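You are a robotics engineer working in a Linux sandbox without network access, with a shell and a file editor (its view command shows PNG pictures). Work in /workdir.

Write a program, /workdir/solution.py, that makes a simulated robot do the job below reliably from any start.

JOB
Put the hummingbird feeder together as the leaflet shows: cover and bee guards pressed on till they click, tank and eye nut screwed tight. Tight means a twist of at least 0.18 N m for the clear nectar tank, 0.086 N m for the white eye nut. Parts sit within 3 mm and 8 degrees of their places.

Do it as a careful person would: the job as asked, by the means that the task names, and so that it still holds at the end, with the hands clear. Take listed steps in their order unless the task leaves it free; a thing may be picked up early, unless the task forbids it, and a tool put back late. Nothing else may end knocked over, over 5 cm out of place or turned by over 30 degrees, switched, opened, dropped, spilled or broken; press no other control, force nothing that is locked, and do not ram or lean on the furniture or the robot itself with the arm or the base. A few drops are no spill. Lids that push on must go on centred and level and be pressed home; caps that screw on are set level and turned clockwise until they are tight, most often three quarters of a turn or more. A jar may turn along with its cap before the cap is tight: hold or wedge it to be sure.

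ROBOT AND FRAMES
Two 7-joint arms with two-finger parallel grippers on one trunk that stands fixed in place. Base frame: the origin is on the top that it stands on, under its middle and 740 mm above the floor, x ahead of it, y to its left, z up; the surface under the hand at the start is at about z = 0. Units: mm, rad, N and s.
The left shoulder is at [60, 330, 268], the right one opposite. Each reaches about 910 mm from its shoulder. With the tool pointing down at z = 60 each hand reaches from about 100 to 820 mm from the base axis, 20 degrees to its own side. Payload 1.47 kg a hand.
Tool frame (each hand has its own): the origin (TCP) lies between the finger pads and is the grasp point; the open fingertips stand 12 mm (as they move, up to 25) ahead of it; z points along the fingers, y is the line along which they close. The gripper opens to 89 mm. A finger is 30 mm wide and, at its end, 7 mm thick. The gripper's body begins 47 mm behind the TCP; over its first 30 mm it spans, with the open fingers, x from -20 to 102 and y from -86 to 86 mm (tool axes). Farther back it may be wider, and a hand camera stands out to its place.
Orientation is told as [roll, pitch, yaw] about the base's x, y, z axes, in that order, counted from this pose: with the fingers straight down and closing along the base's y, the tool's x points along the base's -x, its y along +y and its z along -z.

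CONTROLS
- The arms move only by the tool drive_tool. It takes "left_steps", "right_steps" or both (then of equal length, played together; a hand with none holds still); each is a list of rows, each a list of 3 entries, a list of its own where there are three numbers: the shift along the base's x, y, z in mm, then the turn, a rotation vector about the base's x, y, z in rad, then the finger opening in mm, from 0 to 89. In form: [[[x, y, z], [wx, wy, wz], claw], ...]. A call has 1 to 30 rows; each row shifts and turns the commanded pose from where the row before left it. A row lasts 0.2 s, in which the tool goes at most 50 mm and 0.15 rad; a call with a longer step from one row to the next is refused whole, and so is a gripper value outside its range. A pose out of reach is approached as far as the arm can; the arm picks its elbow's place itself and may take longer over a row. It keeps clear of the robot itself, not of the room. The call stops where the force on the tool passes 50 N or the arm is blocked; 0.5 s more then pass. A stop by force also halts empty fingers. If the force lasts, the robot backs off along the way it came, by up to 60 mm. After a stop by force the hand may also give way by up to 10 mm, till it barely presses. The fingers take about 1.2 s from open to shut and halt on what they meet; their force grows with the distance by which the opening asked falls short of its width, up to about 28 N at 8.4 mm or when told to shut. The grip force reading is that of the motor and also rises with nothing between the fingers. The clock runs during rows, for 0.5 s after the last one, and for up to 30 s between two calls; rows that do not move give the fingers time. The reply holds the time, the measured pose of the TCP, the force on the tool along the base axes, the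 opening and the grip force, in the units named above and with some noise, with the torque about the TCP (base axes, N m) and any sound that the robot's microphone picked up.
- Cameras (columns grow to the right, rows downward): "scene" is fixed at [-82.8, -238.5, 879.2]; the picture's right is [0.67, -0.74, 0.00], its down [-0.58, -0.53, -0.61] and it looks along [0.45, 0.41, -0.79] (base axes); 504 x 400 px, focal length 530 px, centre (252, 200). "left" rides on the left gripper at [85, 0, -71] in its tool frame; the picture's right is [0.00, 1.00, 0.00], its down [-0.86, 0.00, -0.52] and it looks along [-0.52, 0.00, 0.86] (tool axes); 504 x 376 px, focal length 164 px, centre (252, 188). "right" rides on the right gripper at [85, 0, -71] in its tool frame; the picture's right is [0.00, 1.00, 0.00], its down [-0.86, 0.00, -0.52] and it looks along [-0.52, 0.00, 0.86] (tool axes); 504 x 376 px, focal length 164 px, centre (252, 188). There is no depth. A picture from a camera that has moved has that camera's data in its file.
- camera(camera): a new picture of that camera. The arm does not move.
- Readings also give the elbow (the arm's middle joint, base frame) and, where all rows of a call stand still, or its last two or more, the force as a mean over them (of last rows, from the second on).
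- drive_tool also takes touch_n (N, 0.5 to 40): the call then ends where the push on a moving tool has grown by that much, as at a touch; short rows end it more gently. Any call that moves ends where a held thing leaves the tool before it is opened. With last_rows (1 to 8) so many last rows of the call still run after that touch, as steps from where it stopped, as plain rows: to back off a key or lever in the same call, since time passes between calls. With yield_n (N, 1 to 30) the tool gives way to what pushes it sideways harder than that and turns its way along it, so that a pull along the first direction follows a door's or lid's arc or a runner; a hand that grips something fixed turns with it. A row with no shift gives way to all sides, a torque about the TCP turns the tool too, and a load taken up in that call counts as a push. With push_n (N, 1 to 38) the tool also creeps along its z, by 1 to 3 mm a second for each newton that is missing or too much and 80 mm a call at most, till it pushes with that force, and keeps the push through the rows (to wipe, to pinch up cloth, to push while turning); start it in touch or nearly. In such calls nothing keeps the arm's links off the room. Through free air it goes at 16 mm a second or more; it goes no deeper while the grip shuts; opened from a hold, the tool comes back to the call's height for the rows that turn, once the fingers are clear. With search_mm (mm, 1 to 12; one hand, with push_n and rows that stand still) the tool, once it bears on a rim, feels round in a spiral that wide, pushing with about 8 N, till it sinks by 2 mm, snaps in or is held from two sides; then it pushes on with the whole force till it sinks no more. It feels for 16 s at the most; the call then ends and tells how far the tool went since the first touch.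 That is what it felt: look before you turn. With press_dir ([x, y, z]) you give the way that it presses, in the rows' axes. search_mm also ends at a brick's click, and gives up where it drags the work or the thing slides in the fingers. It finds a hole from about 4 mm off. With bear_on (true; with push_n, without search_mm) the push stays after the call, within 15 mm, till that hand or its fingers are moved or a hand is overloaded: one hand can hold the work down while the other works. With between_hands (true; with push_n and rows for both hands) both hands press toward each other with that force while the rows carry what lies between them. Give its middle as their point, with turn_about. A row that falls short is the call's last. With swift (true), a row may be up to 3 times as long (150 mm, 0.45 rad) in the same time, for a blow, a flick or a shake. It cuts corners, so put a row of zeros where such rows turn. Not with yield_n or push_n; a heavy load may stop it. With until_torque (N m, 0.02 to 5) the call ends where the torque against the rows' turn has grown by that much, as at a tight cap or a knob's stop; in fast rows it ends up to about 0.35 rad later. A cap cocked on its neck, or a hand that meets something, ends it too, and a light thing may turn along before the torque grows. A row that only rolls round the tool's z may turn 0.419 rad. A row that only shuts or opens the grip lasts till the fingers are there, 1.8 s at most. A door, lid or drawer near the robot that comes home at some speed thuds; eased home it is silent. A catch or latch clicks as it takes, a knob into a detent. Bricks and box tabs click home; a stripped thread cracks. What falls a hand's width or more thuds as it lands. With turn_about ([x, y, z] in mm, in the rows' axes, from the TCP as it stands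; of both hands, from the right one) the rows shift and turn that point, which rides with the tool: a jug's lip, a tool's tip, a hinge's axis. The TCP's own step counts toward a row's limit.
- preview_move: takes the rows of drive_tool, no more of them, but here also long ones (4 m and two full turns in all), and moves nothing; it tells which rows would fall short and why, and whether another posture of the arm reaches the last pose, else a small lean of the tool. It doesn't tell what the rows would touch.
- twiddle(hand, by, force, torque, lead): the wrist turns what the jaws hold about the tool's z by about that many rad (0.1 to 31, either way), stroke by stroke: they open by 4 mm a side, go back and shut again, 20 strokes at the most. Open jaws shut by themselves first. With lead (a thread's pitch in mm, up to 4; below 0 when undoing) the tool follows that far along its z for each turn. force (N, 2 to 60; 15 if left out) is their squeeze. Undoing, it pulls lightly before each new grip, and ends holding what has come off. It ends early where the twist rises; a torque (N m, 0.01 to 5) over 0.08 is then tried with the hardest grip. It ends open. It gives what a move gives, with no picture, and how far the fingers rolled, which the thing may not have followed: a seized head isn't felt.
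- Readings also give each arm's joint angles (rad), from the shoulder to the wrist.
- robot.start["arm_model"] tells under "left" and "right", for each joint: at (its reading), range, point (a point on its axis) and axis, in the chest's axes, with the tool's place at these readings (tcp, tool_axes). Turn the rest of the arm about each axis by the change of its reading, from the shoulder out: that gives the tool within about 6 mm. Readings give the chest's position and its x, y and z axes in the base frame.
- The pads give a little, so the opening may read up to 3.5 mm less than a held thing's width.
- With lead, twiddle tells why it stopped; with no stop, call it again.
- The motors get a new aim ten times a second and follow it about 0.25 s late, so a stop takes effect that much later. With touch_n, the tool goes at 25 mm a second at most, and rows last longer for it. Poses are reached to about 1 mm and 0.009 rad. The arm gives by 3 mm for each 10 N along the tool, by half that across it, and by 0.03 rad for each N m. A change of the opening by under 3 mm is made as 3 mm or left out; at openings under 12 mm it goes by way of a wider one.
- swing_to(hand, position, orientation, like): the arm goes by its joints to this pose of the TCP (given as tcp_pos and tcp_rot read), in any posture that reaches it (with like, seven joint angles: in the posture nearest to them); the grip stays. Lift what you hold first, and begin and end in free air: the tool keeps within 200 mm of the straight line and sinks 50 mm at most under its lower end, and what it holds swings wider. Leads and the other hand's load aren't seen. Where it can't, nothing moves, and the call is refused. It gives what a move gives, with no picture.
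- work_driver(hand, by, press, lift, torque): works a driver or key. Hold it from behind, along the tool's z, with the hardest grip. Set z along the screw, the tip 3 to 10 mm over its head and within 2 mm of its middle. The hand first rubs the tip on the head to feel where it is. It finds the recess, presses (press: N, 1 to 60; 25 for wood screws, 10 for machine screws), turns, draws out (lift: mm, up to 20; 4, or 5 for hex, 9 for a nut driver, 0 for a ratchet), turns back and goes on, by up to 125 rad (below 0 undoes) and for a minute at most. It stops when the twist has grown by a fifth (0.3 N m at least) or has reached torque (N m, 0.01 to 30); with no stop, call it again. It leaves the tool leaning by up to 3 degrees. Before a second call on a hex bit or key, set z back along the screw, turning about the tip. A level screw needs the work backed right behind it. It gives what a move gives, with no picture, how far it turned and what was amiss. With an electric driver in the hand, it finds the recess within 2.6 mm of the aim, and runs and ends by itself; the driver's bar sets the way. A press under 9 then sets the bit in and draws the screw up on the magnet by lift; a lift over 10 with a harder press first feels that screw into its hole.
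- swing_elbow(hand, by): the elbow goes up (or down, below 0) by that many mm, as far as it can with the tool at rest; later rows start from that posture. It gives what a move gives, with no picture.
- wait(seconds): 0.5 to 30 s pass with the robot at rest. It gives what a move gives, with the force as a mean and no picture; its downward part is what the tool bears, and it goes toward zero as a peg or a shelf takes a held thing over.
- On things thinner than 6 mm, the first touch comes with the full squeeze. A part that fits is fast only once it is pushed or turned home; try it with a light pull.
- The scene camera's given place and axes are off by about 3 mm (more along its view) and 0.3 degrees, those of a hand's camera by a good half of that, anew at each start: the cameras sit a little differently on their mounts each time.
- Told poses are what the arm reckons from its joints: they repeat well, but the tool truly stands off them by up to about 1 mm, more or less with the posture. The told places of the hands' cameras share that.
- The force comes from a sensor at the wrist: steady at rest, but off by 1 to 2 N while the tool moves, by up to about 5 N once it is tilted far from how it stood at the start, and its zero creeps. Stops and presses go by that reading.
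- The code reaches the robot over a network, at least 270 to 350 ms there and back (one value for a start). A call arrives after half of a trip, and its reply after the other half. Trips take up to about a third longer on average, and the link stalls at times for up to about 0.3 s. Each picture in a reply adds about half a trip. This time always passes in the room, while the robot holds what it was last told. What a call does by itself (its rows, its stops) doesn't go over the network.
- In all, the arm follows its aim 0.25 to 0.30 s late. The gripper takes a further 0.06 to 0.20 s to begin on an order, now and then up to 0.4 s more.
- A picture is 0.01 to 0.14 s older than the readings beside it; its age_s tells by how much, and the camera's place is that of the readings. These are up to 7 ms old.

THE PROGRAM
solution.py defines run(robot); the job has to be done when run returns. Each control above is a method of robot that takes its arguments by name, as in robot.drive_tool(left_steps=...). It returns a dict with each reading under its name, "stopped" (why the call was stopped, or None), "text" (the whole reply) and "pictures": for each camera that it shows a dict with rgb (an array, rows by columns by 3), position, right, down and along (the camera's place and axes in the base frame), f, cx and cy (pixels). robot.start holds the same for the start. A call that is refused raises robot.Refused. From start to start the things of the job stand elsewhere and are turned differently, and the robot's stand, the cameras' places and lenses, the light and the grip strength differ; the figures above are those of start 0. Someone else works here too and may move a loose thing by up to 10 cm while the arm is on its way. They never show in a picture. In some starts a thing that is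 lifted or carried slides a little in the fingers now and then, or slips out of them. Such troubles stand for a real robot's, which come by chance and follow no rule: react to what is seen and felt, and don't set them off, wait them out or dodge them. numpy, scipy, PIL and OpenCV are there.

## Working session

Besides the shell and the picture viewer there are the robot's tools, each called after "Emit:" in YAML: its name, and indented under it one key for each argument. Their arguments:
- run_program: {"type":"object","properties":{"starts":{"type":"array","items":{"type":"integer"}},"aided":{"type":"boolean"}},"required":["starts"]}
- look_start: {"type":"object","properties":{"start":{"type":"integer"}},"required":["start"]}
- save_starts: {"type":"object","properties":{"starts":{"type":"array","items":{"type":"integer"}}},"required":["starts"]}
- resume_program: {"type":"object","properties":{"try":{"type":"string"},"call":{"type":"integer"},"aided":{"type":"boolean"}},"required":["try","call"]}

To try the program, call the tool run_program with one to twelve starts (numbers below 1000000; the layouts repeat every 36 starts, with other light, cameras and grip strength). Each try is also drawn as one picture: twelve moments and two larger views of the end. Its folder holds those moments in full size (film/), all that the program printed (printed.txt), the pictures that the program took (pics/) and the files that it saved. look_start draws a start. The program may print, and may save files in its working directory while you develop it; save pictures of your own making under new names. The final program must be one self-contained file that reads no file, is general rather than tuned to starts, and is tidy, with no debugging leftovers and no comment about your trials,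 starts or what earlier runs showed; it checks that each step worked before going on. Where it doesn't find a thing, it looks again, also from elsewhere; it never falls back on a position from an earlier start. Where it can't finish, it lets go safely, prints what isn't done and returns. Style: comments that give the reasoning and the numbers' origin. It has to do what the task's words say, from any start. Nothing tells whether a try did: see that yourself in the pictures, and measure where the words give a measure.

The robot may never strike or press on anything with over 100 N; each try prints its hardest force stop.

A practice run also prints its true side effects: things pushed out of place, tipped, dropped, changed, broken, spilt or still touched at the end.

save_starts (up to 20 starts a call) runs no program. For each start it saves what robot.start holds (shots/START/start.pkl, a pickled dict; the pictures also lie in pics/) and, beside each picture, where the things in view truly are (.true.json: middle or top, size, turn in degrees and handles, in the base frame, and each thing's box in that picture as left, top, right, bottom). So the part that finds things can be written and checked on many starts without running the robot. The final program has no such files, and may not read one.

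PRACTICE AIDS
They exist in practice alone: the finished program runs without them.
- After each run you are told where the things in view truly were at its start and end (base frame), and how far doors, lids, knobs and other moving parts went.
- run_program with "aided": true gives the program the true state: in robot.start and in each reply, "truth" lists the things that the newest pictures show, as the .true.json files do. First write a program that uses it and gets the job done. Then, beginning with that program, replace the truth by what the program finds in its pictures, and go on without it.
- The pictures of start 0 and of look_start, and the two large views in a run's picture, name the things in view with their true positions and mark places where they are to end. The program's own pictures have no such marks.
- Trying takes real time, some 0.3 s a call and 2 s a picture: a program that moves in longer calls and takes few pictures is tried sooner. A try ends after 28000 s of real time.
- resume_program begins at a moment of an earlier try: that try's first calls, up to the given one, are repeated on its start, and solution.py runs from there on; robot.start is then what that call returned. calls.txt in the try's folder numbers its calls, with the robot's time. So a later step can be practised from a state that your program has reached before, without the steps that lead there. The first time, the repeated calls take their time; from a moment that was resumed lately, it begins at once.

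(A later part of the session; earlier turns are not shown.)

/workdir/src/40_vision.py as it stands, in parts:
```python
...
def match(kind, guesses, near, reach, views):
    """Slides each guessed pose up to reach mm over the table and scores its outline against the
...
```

Emit:
resume_program:
  try: "024_start0"
  call: 660

```text
start 0: the program ran to its end; ended at 1546 s after 293 calls; force stops 5, the hardest at 97 N; side effects: feeder thumb nut is still touched; picture: runs/025_start0/film.png
truly, at the start (base frame, mm): feeder basin middle [456.0, 264.0, 12.0], turned -98.0 degrees; green perch middle [55.0, 174.0, 8.0], turned -32.0 degrees; white feeder flower middle [473.0, 60.0, 6.0], turned 11.0 degrees; green perch middle [206.0, 243.0, 8.0], turned 144.0 degrees; white feeder flower middle [557.0, -33.0, 6.0], turned 31.0 degrees; green perch middle [362.0, 53.0, 8.0], turned -136.0 degrees; white feeder flower middle [427.0, -98.0, 6.0], turned 12.0 degrees; green perch middle [352.0, 195.0, 8.0], turned 27.0 degrees; white feeder flower middle [362.0, -103.0, 6.0], turned -8.0 degrees; red rain hat middle [375.0, 494.0, 15.0], turned -174.0 degrees; green ant moat middle [497.0, 514.0, 11.0], turned 164.0 degrees; feeder cover middle [178.0, 534.0, 16.0], turned 60.0 degrees; yellow bee guard middle [503.0, -26.0, 8.0], turned -118.0 degrees; yellow bee guard middle [423.0, -26.0, 8.0], turned 19.0 degrees; yellow bee guard middle [319.0, -52.0, 8.0], turned 162.0 degrees; yellow bee guard middle [457.0, -160.0, 8.0], turned 108.0 degrees
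truly, at the end (base frame, mm): feeder basin middle [386.0, -5.0, 12.0], turned 69.0 degrees; green perch middle [230.0, 589.0, 151.0], turned -109.0 degrees; white feeder flower middle [275.0, 717.0, 156.0], turned -59.0 degrees; green perch middle [289.0, 759.0, 150.0], turned 71.0 degrees; white feeder flower middle [245.0, 632.0, 156.0], turned 33.0 degrees; green perch middle [174.0, 703.0, 151.0], turned 161.0 degrees; white feeder flower middle [217.0, 690.0, 156.0], turned 22.0 degrees; green perch middle [344.0, 644.0, 151.0], turned -19.0 degrees; white feeder flower middle [304.0, 660.0, 156.0], turned 42.0 degrees; red rain hat middle [260.0, 675.0, 273.0], turned 151.0 degrees; green ant moat middle [259.0, 674.0, 299.0], turned 136.0 degrees; feeder cover middle [259.0, 674.0, 154.0], turned -109.0 degrees; yellow bee guard middle [244.0, 631.0, 170.0], turned -177.0 degrees; yellow bee guard middle [303.0, 659.0, 170.0], turned 174.0 degrees; yellow bee guard middle [216.0, 689.0, 170.0], turned 126.0 degrees; clear nectar tank middle [260.0, 674.0, 237.0], turned -119.0 degrees
Trouble: the eye nut did not get tight.
Trouble: the feeder is not to be found.
Trouble: the left hand did not arrive (stopped in row 20 (left hand): the force on the tool passed its limit at 50 N (the readings are from after the stop); the commanded pose is now the measured one).
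Trouble: the left hand did not arrive (stopped in row 6 (left hand): the force on the tool passed its limit at 50 N (the readings are from after the stop); the commanded pose is now the measured one).
Trouble: the left hand did not arrive (stopped in row 6 (left hand): the force on the tool passed its limit at 56 N (the readings are from after the stop); the commanded pose is now the measured one).
Trouble: the left hand did not arrive (stopped in row 6 (left hand): the force on the tool passed its limit at 97 N (the readings are from after the stop); the commanded pose is now the measured one).
Trouble: the left hand did not arrive (stopped in row 5 (left hand): the force on the tool passed its limit at 50 N (the readings are from after the stop); the commanded pose is now the measured one).
```

```bash
cd /workdir && grep -n -m1 TROUBLE runs/025_start0/log.txt; awk '/touch eye/{f=1} f' runs/025_start0/log.txt | cut -c1-200 | head -60; grep -E "turn|twist" runs/025_start0/notes.txt | awk 'NR%6<2' | cut -c1-100 | head -30
```

```text
443:#249 1667s TROUBLE the eye nut did not get tight
#25 553s touch eye nut [0.64 0.4  9.02]
26 wai l 0 {'seconds': 0.5} p [469.4, 257.0, 247.7] r [-0.    0.   -2.05] F [-0.4, 0.5, 0.7] Tz -0.01 op 8.0 sw -9 q7 1.391 
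26 wai r 0 {'seconds': 0.5} p [259.5, -676.5, 350.2] r [-0.   0.   2.1] F [0.2, -0.5, -0.5] Tz 0.01 op 89.0 sw 12 q7 0.136 
27 wai l 0 {'seconds': 0.5} p [469.5, 257.0, 247.7] r [-0.    0.   -2.05] F [-0.4, 0.6, 0.7] Tz 0.0 op 8.0 sw -9 q7 1.391 
27 wai r 0 {'seconds': 0.5} p [259.5, -676.5, 350.2] r [-0.   0.   2.1] F [0.3, -0.3, -0.3] Tz 0.02 op 89.0 sw 12 q7 0.136 
28 dri l 30 {'push_n': 8, 'until_torque': 0.05600000000000001} p [469.7, 256.9, 247.3] r [0.   0.   1.25] F [-1.3, -0.4, 8.0] Tz 0.0 op 8.0 sw -16 q7 -1.501 
29 dri l 9 {'push_n': 8, 'until_torque': 0.05600000000000001} p [469.5, 257.0, 247.1] r [-0.    0.    0.36] F [-2.0, -0.1, 8.2] Tz 0.0 op 8.0 sw -21 q7 -2.33 
#29 598s turn 3.87 247.10 [-2.  -0.1  8.2] None
30 wai l 0 {'seconds': 0.5} p [469.6, 257.0, 247.1] r [-0.    0.    0.36] F [-1.9, -0.2, 8.0] Tz 0.0 op 8.0 sw -21 q7 -2.33 
30 wai r 0 {'seconds': 0.5} p [259.5, -676.5, 350.2] r [-0.   0.   2.1] F [0.4, -0.2, -0.5] Tz 0.01 op 89.0 sw 12 q7 0.136 
31 wai l 0 {'seconds': 0.5} p [469.6, 257.0, 247.1] r [-0.    0.    0.36] F [-1.8, -0.1, 7.9] Tz 0.0 op 8.0 sw -21 q7 -2.33 
31 wai r 0 {'seconds': 0.5} p [259.5, -676.6, 350.2] r [-0.   0.   2.1] F [0.2, -0.2, -0.5] Tz 0.02 op 89.0 sw 12 q7 0.136 
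#31 608s twist 0.01 3.87
32 dri l 1  p [469.5, 256.9, 247.1] r [0.   0.   0.36] F [-0.2, -0.3, 0.3] Tz -0.02 op 43.5 sw -21 q7 -2.33 
33 dri l 9  p [469.0, 257.2, 251.5] r [-0.   -0.   -2.78] F [0.0, 0.0, 0.7] Tz -0.02 op 43.5 sw -8 q7 0.642 
34 dri l 1  p [469.4, 257.4, 248.0] r [-0.   -0.   -2.78] F [-0.5, -0.1, 0.7] Tz -0.01 op 43.5 sw -8 q7 0.641 
35 wai l 0 {'seconds': 0.5} p [469.5, 257.3, 248.2] r [-0.   -0.   -2.78] F [-0.5, -0.1, 0.7] Tz -0.01 op 43.5 sw -8 q7 0.641 
35 wai r 0 {'seconds': 0.5} p [259.5, -676.5, 350.3] r [-0.   0.   2.1] F [0.3, -0.2, -0.5] Tz 0.01 op 89.0 sw 12 q7 0.136 
36 wai l 0 {'seconds': 0.5} p [469.5, 257.3, 248.2] r [-0.   -0.   -2.78] F [-0.4, -0.1, 0.7] Tz -0.01 op 43.5 sw -8 q7 0.641 
36 wai r 0 {'seconds': 0.5} p [259.5, -676.5, 350.3] r [-0.   0.   2.1] F [0.5, -0.2, -0.6] Tz 0.02 op 89.0 sw 12 q7 0.136 
37 dri l 1  p [469.5, 257.2, 248.1] r [-0.   -0.   -2.78] F [-0.3, -0.7, 0.6] Tz -0.02 op 8.0 sw -8 q7 0.641 
38 dri l 30 {'push_n': 8, 'until_torque': 0.05600000000000001} p [470.5, 256.9, 247.7] r [-0.01 -0.    0.56] F [0.4, 0.3, 6.9] Tz 0.0 op 8.0 sw -13 q7 -2.232 
39 dri l 2 {'push_n': 8, 'until_torque': 0.05600000000000001} p [470.4, 256.9, 247.6] r [-0.01 -0.    0.36] F [-0.1, 0.7, 7.3] Tz -0.01 op 8.0 sw -14 q7 -2.423 
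#39 660s turn 3.14 247.60 [-0.1  0.7  7.3] None
40 wai l 0 {'seconds': 0.5} p [470.4, 256.9, 247.6] r [-0.01 -0.    0.36] F [-0.1, 0.7, 7.1] Tz 0.0 op 8.0 sw -14 q7 -2.423 
40 wai r 0 {'seconds': 0.5} p [259.4, -676.6, 350.2] r [-0.   0.   2.1] F [0.3, -0.1, -0.5] Tz 0.02 op 89.0 sw 12 q7 0.136 
41 wai l 0 {'seconds': 0.5} p [470.4, 256.9, 247.6] r [-0.01 -0.    0.36] F [-0.2, 0.7, 7.3] Tz -0.01 op 8.0 sw -14 q7 -2.423 
41 wai r 0 {'seconds': 0.5} p [259.4, -676.6, 350.2] r [-0.   0.   2.1] F [0.3, -0.4, -0.7] Tz 0.02 op 89.0 sw 12 q7 0.136 
#41 670s twist 0.01 7.01
42 dri l 1  p [470.5, 256.9, 247.6] r [-0.01 -0.    0.36] F [-0.3, -0.2, 0.2] Tz -0.02 op 43.5 sw -14 q7 -2.424 
43 dri l 9  p [469.7, 256.7, 251.3] r [-0.01  0.   -2.77] F [-0.3, -0.1, 0.2] Tz -0.02 op 43.5 sw -6 q7 0.625 
44 dri l 1  p [469.8, 256.7, 248.1] r [-0.01  0.   -2.78] F [-0.3, -0.4, 0.5] Tz -0.02 op 43.5 sw -6 q7 0.62 
45 dri l 1  p [470.7, 257.8, 249.1] r [-0.01  0.   -2.78] F [-0.5, -0.5, 0.8] Tz -0.02 op 43.5 sw -6 q7 0.618 
46 dri l 1  p [469.7, 256.4, 248.7] r [-0.01 -0.01 -2.78] F [-0.6, -0.2, 0.5] Tz -0.01 op 43.5 sw -6 q7 0.616 
47 dri l 1  p [470.7, 256.7, 248.0] r [-0.01  0.   -2.78] F [-0.2, 0.0, 0.3] Tz -0.02 op 43.5 sw -6 q7 0.618 
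48 wai l 0 {'seconds': 0.5} p [470.8, 256.7, 248.1] r [-0.01  0.   -2.78] F [-0.2, -0.1, 0.4] Tz -0.01 op 43.5 sw -6 q7 0.618 
48 wai r 0 {'seconds': 0.5} p [259.5, -676.5, 350.3] r [-0.   0.   2.1] F [0.4, -0.4, -0.6] Tz 0.01 op 89.0 sw 12 q7 0.136 
49 wai l 0 {'seconds': 0.5} p [470.8, 256.7, 248.1] r [-0.01  0.   -2.78] F [-0.2, -0.1, 0.4] Tz -0.01 op 43.5 sw -6 q7 0.618 
49 wai r 0 {'seconds': 0.5} p [259.5, -676.5, 350.3] r [-0.   0.   2.1] F [0.2, -0.4, -0.8] Tz 0.01 op 89.0 sw 12 q7 0.136 
50 dri l 1  p [470.8, 256.6, 248.1] r [-0.01  0.   -2.78] F [-0.2, -0.3, 0.4] Tz -0.01 op 8.0 sw -6 q7 0.618 
51 dri l 30 {'push_n': 8, 'until_torque': 0.05600000000000001} p [471.9, 257.0, 247.6] r [-0.01  0.    0.56] F [-0.7, 0.6, 7.3] Tz 0.01 op 8.0 sw -10 q7 -2.281 
52 dri l 2 {'push_n': 8, 'until_torque': 0.05600000000000001} p [471.9, 256.8, 247.6] r [-0.01  0.    0.36] F [-0.8, 1.2, 7.5] Tz 0.01 op 8.0 sw -10 q7 -2.475 
#52 720s turn 3.14 247.60 [-0.8  1.2  7.5] None
53 wai l 0 {'seconds': 0.5} p [471.9, 256.8, 247.6] r [-0.01  0.    0.36] F [-0.5, 1.2, 7.4] Tz 0.01 op 8.0 sw -10 q7 -2.477 
53 wai r 0 {'seconds': 0.5} p [259.5, -676.6, 350.2] r [-0.   0.   2.1] F [0.3, -0.4, -0.8] Tz 0.01 op 89.0 sw 12 q7 0.136 
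54 wai l 0 {'seconds': 0.5} p [471.9, 256.8, 247.6] r [-0.01  0.    0.36] F [-0.6, 1.2, 7.3] Tz 0.01 op 8.0 sw -10 q7 -2.477 
54 wai r 0 {'seconds': 0.5} p [259.5, -676.5, 350.2] r [-0.   0.   2.1] F [0.4, -0.4, -0.8] Tz 0.01 op 89.0 sw 12 q7 0.136 
#54 730s twist 0.02 10.16
55 dri l 1  p [471.9, 256.9, 247.6] r [-0.01  0.    0.36] F [-0.2, 0.3, 0.5] Tz 0.0 op 43.5 sw -10 q7 -2.477 
56 dri l 9  p [471.3, 256.4, 251.4] r [-0.01  0.   -2.77] F [-0.7, -0.1, 0.7] Tz -0.01 op 43.5 sw -4 q7 0.606 
57 dri l 1  p [472.4, 257.4, 248.0] r [-0.02 -0.   -2.79] F [-0.1, 0.1, 0.3] Tz -0.01 op 43.5 sw -3 q7 0.588 
58 dri l 1  p [471.4, 256.8, 249.1] r [-0.01  0.   -2.79] F [-0.2, 0.2, 0.5] Tz -0.01 op 43.5 sw -4 q7 0.588 
59 dri l 1  p [471.4, 256.8, 248.8] r [-0.01  0.   -2.78] F [-0.1, 0.0, 0.8] Tz -0.01 op 43.5 sw -4 q7 0.597 
60 dri l 1  p [472.6, 256.4, 248.7] r [-0.01  0.   -2.78] F [-0.3, -0.1, 0.5] Tz -0.01 op 43.5 sw -4 q7 0.595 
61 dri l 1  p [471.4, 256.8, 248.4] r [-0.01 -0.01 -2.78] F [-0.1, 0.3, 0.1] Tz -0.02 op 43.5 sw -3 q7 0.592 
62 wai l 0 {'seconds': 0.5} p [471.4, 256.7, 248.5] r [-0.01 -0.01 -2.78] F [-0.2, 0.2, 0.2] Tz -0.01 op 43.5 sw -3 q7 0.592 
62 wai r 0 {'seconds': 0.5} p [259.5, -676.5, 350.2] r [-0.   0.   2.1] F [0.3, -0.4, -0.7] Tz 0.01 op 89.0 sw 12 q7 0.136 
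63 wai l 0 {'seconds': 0.5} p [471.4, 256.7, 248.5] r [-0.01 -0.01 -2.78] F [-0.2, 0.2, 0.1] Tz -0.01 op 43.5 sw -3 q7 0.592 
63 wai r 0 {'seconds': 0.5} p [259.5, -676.5, 350.2] r [-0.   0.   2.1] F [0.1, -0.3, -0.6] Tz 0.01 op 89.0 sw 12 q7 0.136 
64 dri l 1  p [471.5, 256.6, 248.4] r [-0.01 -0.01 -2.78] F [0.0, -0.3, 0.1] Tz -0.01 op 8.0 sw -3 q7 0.592 
#29 598s turn 3.87 247.10 [-2.  -0.1  8.2] None
#54 730s twist 0.02 10.16
#66 782s turn 3.14 247.50 [ 1.2 -0.7  7.8] None
#89 913s twist 0.01 19.58
#98 968s turn 3.15 248.20 [-1.3  1.3  7.1] None
#123 1131s twist 0.01 29.00
#131 1188s turn 3.14 247.60 [0.4 0.  6.6] None
#157 1317s twist -0.01 37.55
#158 1323s turn 0.12 247.80 [-0.3 -0.6  1.4] the amount asked; the commanded pose is now the measure
#166 1356s twist 0.01 37.84
#167 1362s turn 0.15 247.70 [-0.4 -0.5  1.3] the amount asked; the commanded pose is now the measure
#181 1407s twist -0.02 38.18
#182 1413s turn 0.12 248.60 [-0.1  0.1  1.3] the amount asked; the commanded pose is now the measure
#190 1445s twist -0.00 38.48
#191 1451s turn 0.05 248.20 [-0.3 -0.1  1.7] the amount asked; the commanded pose is now the measure
#199 1479s twist -0.01 38.62
#200 1483s turn 0.05 248.20 [-0.4  0.4  1.4] the amount asked; the commanded pose is now the measure
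#208 1513s twist -0.02 38.84
#209 1518s turn 0.05 248.10 [-0.1 -0.2  1.4] the amount asked; the commanded pose is now the measure
#217 1546s twist 0.01 39.04
#218 1551s turn 0.11 248.20 [-0.2  0.   1.5] the amount asked; the commanded pose is now the measure
#226 1580s twist -0.01 39.28
#227 1585s turn 0.12 248.30 [-0.8 -0.6  1.4] the amount asked; the commanded pose is now the measure
#235 1613s twist -0.02 39.58
#236 1618s turn 0.11 248.20 [-0.4 -0.3  1.5] the amount asked; the commanded pose is now the measure
#244 1650s twist -0.02 39.83
#245 1656s turn 0.06 248.20 [-0.8 -0.5  1. ] the amount asked; the commanded pose is now the measure
```

```bash
cd /workdir && awk '/TROUBLE the eye/{f=1} f' runs/025_start0/notes.txt | cut -c1-200 | head -12; ls runs/025_start0/pics | tail -30 | tr '\n' ' '; ls runs/025_start0/film; awk '/^15[0-9] /' runs/025_start0/log.txt | cut -c1-230
```

```text
#249 1667s TROUBLE the eye nut did not get tight
#249 1667s ===== eye nut try 3
#249 1667s plan eye nut [503.5 257.5 197.6] yaw 118.2 tilt 2.4 left Seat cost 0.35 w 7.6 lean 2>0 to [469. 257. 188.]
#253 1672s inspect eye nut True [502.6 256.2 194.6] yaw 118.8 tilt 1.0 (0.76, 0.76, 2) 20
#253 1672s plan eye nut [502.6 256.2 194.6] yaw 118.8 tilt 1.0 left Seat cost 0.35 w 7.6 lean 1>0 to [469. 257. 188.]
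#268 1720s held eye nut [3.91 0.09 0.43] [ 0.08 -2.39 -0.67] moved 4.01 found 0.69 0.81
#268 1720s feeder rain hat [472.  254.4 141.2] yaw 167.0 tilt 10.4 0.16
#268 1720s feeder again [433.2 192.6 134.9] yaw 167.5 tilt 0.9 0.21
#272 1734s held eye nut [ 5.19  0.13 -2.76] [-0.42 -0.24  0.65] moved 2.88 found 0.65 0.79
#272 1734s feeder rain hat [464.8 256.  139.5] yaw 167.6 tilt 6.7 0.17
#272 1734s feeder again [433. 192. 135.] yaw 167.5 tilt 0.8 0.21
#276 1753s held eye nut [ 5.01  0.3  -1.04] [-0.24 -0.21  0.36] moved 4.07 found 0.54 0.76
1000_left.json 1000_left.png 1002_left.json 1002_left.png 722_left.json 722_left.png 724_left.json 724_left.png 739_left.json 739_left.png 742_left.json 742_left.png 977_left.json 977_left.png 979_left.json 979_left.png 992_left.json 992_left.png 994_left.json 994_left.png 996_left.json 996_left.png 998_left.json 998_left.png 00_571s.png
01_638s.png
02_673s.png
03_751s.png
04_836s.png
05_929s.png
06_978s.png
07_1088s.png
08_1208s.png
09_1341s.png
10_1412s.png
11_1546s.png
150 dri l 1  p [482.1, 258.7, 247.8] r [-0.04 -0.03 -2.77] F [-0.3, -0.3, 0.7] Tz -0.01 op 43.5 sw 1 q7 0.545 
151 dri l 1  p [481.2, 259.5, 248.7] r [-0.05 -0.03 -2.76] F [-0.3, -0.4, 0.7] Tz -0.01 op 43.5 sw 1 q7 0.559 
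152 wai l 0 {'seconds': 0.5} p [481.3, 259.5, 248.7] r [-0.05 -0.03 -2.76] F [-0.4, -0.4, 0.7] Tz -0.01 op 43.5 sw 1 q7 0.559 
152 wai r 0 {'seconds': 0.5} p [259.5, -676.5, 350.2] r [-0.   0.   2.1] F [0.3, -0.2, -0.9] Tz 0.01 op 89.0 sw 12 q7 0.136 
153 wai l 0 {'seconds': 0.5} p [481.3, 259.5, 248.7] r [-0.05 -0.03 -2.76] F [-0.4, -0.3, 0.7] Tz -0.02 op 43.5 sw 1 q7 0.559 
153 wai r 0 {'seconds': 0.5} p [259.5, -676.5, 350.2] r [-0.   0.   2.1] F [0.3, -0.3, -0.7] Tz 0.01 op 89.0 sw 12 q7 0.136 
154 dri l 1  p [481.3, 259.2, 248.6] r [-0.05 -0.03 -2.76] F [-0.4, -0.9, 0.7] Tz -0.01 op 8.0 sw 1 q7 0.56 
155 dri l 30 {'push_n': 8, 'until_torque': 0.05600000000000001} p [482.5, 259.8, 247.8] r [-0.05 -0.03  1.24] F [-0.5, -0.6, 1.1] Tz -0.05 op 8.0 sw -1 q7 -1.707 ['stopped in row 25 (left hand): the torque grew by the amount asked
156 wai l 0 {'seconds': 0.5} p [482.5, 259.7, 247.8] r [-0.05 -0.03  1.24] F [-0.6, -0.4, 0.8] Tz -0.03 op 8.0 sw -1 q7 -1.705 
156 wai r 0 {'seconds': 0.5} p [259.5, -676.5, 350.2] r [-0.   0.   2.1] F [0.6, -0.1, -0.9] Tz 0.01 op 89.0 sw 12 q7 0.136 
157 wai l 0 {'seconds': 0.5} p [482.5, 259.7, 247.8] r [-0.05 -0.03  1.25] F [-0.6, -0.4, 0.7] Tz -0.02 op 8.0 sw -1 q7 -1.705 
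157 wai r 0 {'seconds': 0.5} p [259.5, -676.6, 350.2] r [-0.   0.   2.1] F [0.5, -0.1, -0.9] Tz 0.01 op 89.0 sw 12 q7 0.136 
158 dri l 9 {'push_n': 8, 'until_torque': 0.05600000000000001} p [483.8, 259.1, 247.8] r [-0.05 -0.03  1.12] F [-0.3, -0.6, 1.4] Tz -0.04 op 8.0 sw -1 q7 -1.836 ['stopped in row 3 (left hand): the torque grew by the amount asked']
159 wai l 0 {'seconds': 0.5} p [483.9, 259.2, 247.8] r [-0.05 -0.03  1.12] F [-0.2, -0.8, 1.3] Tz -0.02 op 8.0 sw -1 q7 -1.834 
159 wai r 0 {'seconds': 0.5} p [259.5, -676.5, 350.2] r [-0.   0.   2.1] F [0.4, -0.1, -0.7] Tz 0.01 op 89.0 sw 12 q7 0.136 
```

View /workdir/runs/025_start0/film.png

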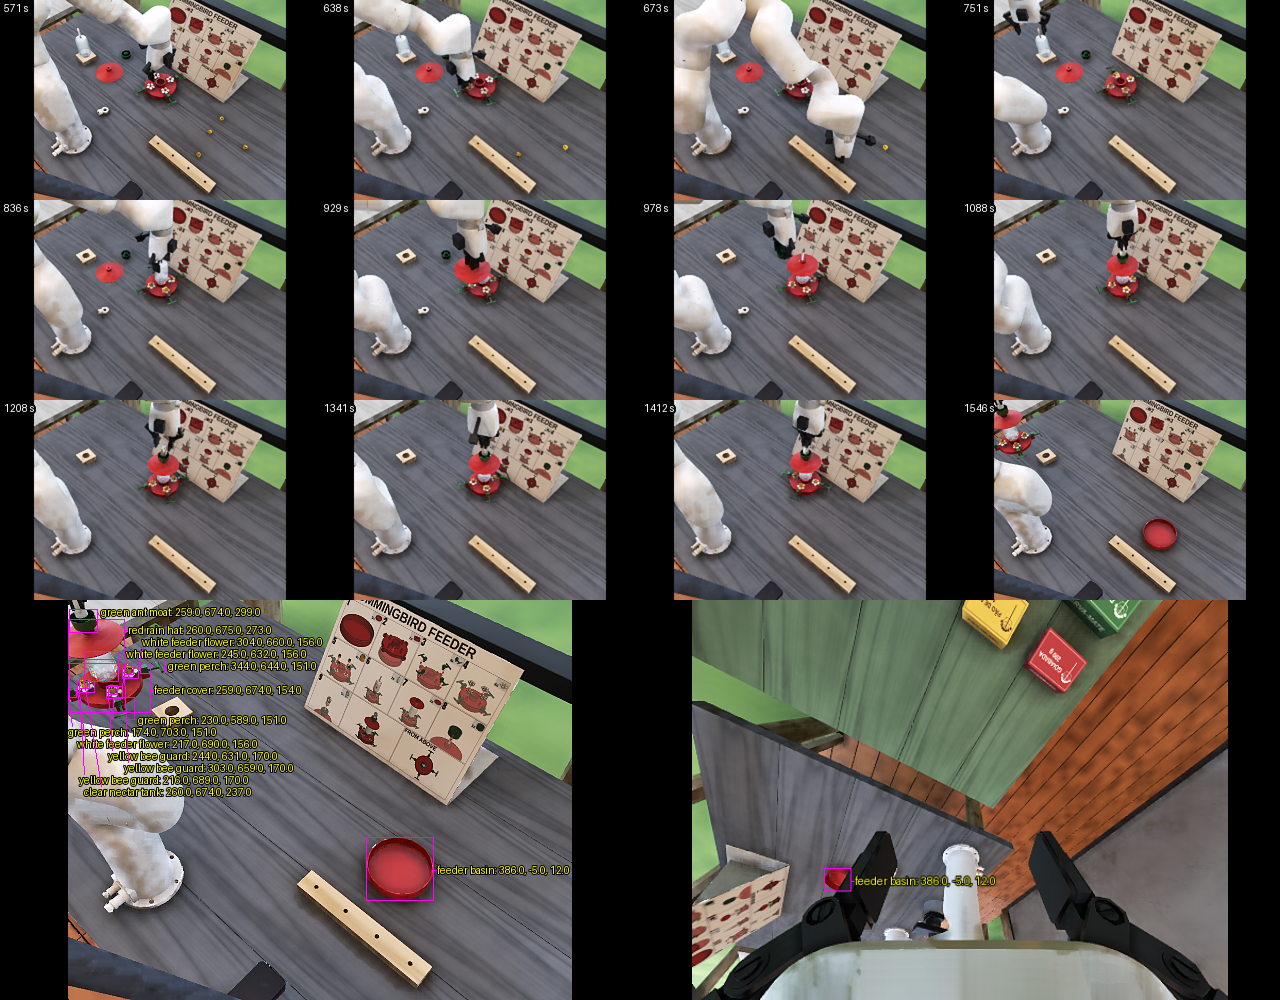

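```bash
cd /workdir && ST=runs/024_start0/state_295.pkl python3 dev/replay.py runs/025_start0 254 "
pics=PICS[-2:]
nut=[t for t in b.scene.things if t.kind is NUT][0]
print(show(nut.X))
for z in (186,190,194):
    X=nut.X.copy(); X[2,3]=z
    Y,f=fit(NUT,X,pics,(5,5,8,.05,.05,.2),(5,3,2,1.5)); print(z,show(Y),f)
M=pose((Y[0,3],Y[1,3],166)); M,f=fit(MOAT,M,pics,(5,5,8,.05,.05,.01),(5,3,2,1.5)); print(show(M),f)
overlay(pics,[(NUT,Y),(MOAT,M)],size=500,zoom=2)
"
```

```text
Trouble: the eye nut did not get tight.
replay ended: stop
[502.6 256.2 194.6] yaw 118.8 tilt 1.0
186 [502.8 256.  189. ] yaw 117.8 tilt 0.3 0.8835616438356164
190 [502.8 256.  189. ] yaw 117.8 tilt 0.3 0.910958904109589
194 [502.8 256.  188.9] yaw 117.7 tilt 0.2 0.8783783783783784
[502.3 258.  166.8] yaw 0.0 tilt 3.6 0.8235294117647058
```

View /workdir/v/a.png

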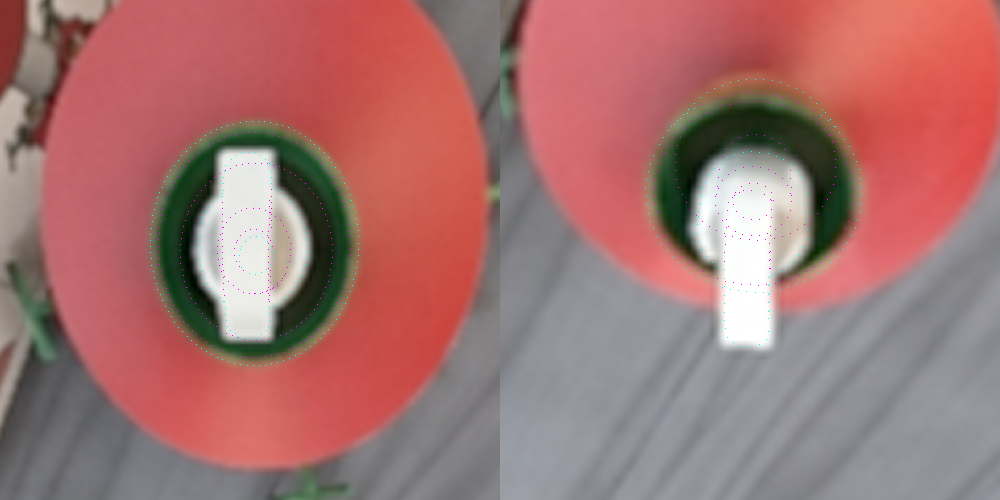

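```bash
cd /workdir && python3 - <<'E'
import re,numpy as np
for run in ('023_start0','024_start0'):
    cur=None; acc={}
    for l in open(f'runs/{run}/log.txt'):
        if '=====' in l: cur=l.split('=====')[1].strip()
        m=re.match(r'\d+ dri l \d+  p \[.*?, .*?, (.*?)\] r \[(.*?)\] F \[.*?, .*?, (.*?)\] Tz \S+ op (\S+)',l)
        if m and cur:
            r=np.array(m[2].split(),float)
            if abs(r[:2]).max()<.05: acc.setdefault((cur,round(float(m[4])/3)*3),[]).append(float(m[3]))
    for k,v in acc.items():
        if len(v)>3 and any(w in k[0] for w in('cover','tank','hat','moat','nut')): print(run,k,len(v),np.median(v).round(2))
E
sed -n '/touch tank/,/twist 0.12/p' runs/024_start0/log.txt | grep -v "wai r" | cut -c1-190 | head -24
```

```text
024_start0 ('tank try 1', 90) 4 0.1
024_start0 ('tank try 1', 66) 23 0.5
024_start0 ('tank try 1', 54) 9 0.2
024_start0 ('rain hat try 1', 90) 4 0.7
024_start0 ('rain hat try 1', 36) 5 0.6
024_start0 ('rain hat try 1', 24) 7 0.2
024_start0 ('ant moat try 1', 90) 4 0.4
024_start0 ('ant moat try 1', 57) 7 0.6
024_start0 ('ant moat try 1', 45) 8 0.55
024_start0 ('eye nut try 2', 18) 6 0.45
024_start0 ('eye nut try 2', 9) 26 -1.45
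#142 521s touch tank [ 0.38 -0.01  6.2 ]
143 wai l 0 {'seconds': 0.5} p [461.1, 258.6, 160.3] r [ 0.    0.   -1.18] F [-0.5, 0.1, 0.8] Tz -0.01 op 53.1 sw -1 q7 2.157 
144 wai l 0 {'seconds': 0.5} p [461.1, 258.6, 160.3] r [ 0.    0.   -1.18] F [-0.5, 0.0, 0.6] Tz 0.0 op 53.1 sw -1 q7 2.157 
145 dri l 30 {'push_n': 8, 'until_torque': 0.10800000000000001} p [462.1, 258.7, 158.4] r [0.   0.   2.15] F [-0.8, 0.9, 7.0] Tz 0.03 op 53.1 sw -2 q7 -0.791 
146 dri l 18 {'push_n': 8, 'until_torque': 0.10800000000000001} p [462.2, 258.5, 156.9] r [ 0.   -0.    0.37] F [0.0, 0.2, 7.3] Tz 0.04 op 53.1 sw -2 q7 -2.552 
#146 550s turn 4.73 156.90 [0.  0.2 7.3] None
147 wai l 0 {'seconds': 0.5} p [462.3, 258.5, 156.9] r [ 0.   -0.    0.37] F [-0.5, 0.6, 7.1] Tz 0.03 op 53.1 sw -2 q7 -2.553 
148 wai l 0 {'seconds': 0.5} p [462.3, 258.5, 156.9] r [ 0.   -0.    0.37] F [-0.5, 0.6, 7.1] Tz 0.03 op 53.1 sw -2 q7 -2.552 
#148 555s twist 0.03 4.73
149 dri l 1  p [462.2, 258.5, 156.9] r [ 0.   -0.    0.37] F [-0.4, 0.2, 0.5] Tz 0.0 op 65.9 sw -2 q7 -2.553 
150 dri l 13  p [460.3, 259.1, 161.0] r [ 0.   -0.   -1.35] F [-0.3, 0.2, 0.6] Tz 0.0 op 65.9 sw 0 q7 1.963 
151 dri l 1  p [462.6, 258.1, 158.1] r [ 0.   -0.   -1.36] F [-0.5, -0.2, 0.4] Tz -0.01 op 65.9 sw 0 q7 1.96 
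152 dri l 1  p [462.5, 258.2, 157.2] r [ 0.   -0.   -1.36] F [-0.2, 0.1, 0.6] Tz 0.0 op 65.9 sw 0 q7 1.96 
153 wai l 0 {'seconds': 0.5} p [462.6, 258.2, 157.2] r [ 0.   -0.   -1.36] F [-0.2, 0.2, 0.6] Tz -0.01 op 65.9 sw 0 q7 1.96 
154 wai l 0 {'seconds': 0.5} p [462.6, 258.2, 157.2] r [ 0.   -0.   -1.36] F [-0.1, 0.2, 0.6] Tz 0.0 op 65.9 sw 0 q7 1.96 
155 dri l 1  p [462.4, 258.2, 157.4] r [ 0.   -0.   -1.36] F [-0.4, 0.0, 0.7] Tz -0.01 op 54.1 sw 0 q7 1.955 
156 dri l 30 {'push_n': 8, 'until_torque': 0.10800000000000001} p [464.0, 259.0, 155.3] r [0.   0.   1.95] F [-1.7, 1.1, 8.7] Tz 0.03 op 54.1 sw -1 q7 -1.002 
157 dri l 16 {'push_n': 8, 'until_torque': 0.10800000000000001} p [464.3, 258.6, 154.5] r [ 0.   -0.01  0.36] F [-1.1, 0.4, 7.5] Tz 0.04 op 54.1 sw -1 q7 -2.58 
#157 592s turn 4.56 154.50 [-1.1  0.4  7.5] None
158 wai l 0 {'seconds': 0.5} p [464.3, 258.6, 154.5] r [ 0.   -0.01  0.36] F [-1.1, 0.5, 7.4] Tz 0.04 op 54.1 sw -1 q7 -2.58 
159 wai l 0 {'seconds': 0.5} p [464.3, 258.6, 154.5] r [ 0.   -0.01  0.36] F [-1.1, 0.6, 7.5] Tz 0.02 op 54.1 sw -1 q7 -2.58 
#159 596s twist 0.03 9.29
160 dri l 1  p [464.3, 258.6, 154.5] r [ 0.   -0.01  0.36] F [-0.3, 0.1, 0.5] Tz 0.0 op 65.6 sw -1 q7 -2.58 
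161 dri l 13  p [462.8, 258.4, 157.6] r [-0.   -0.01 -1.36] F [0.1, 0.4, 0.0] Tz -0.01 op 65.6 sw 0 q7 1.944 
```

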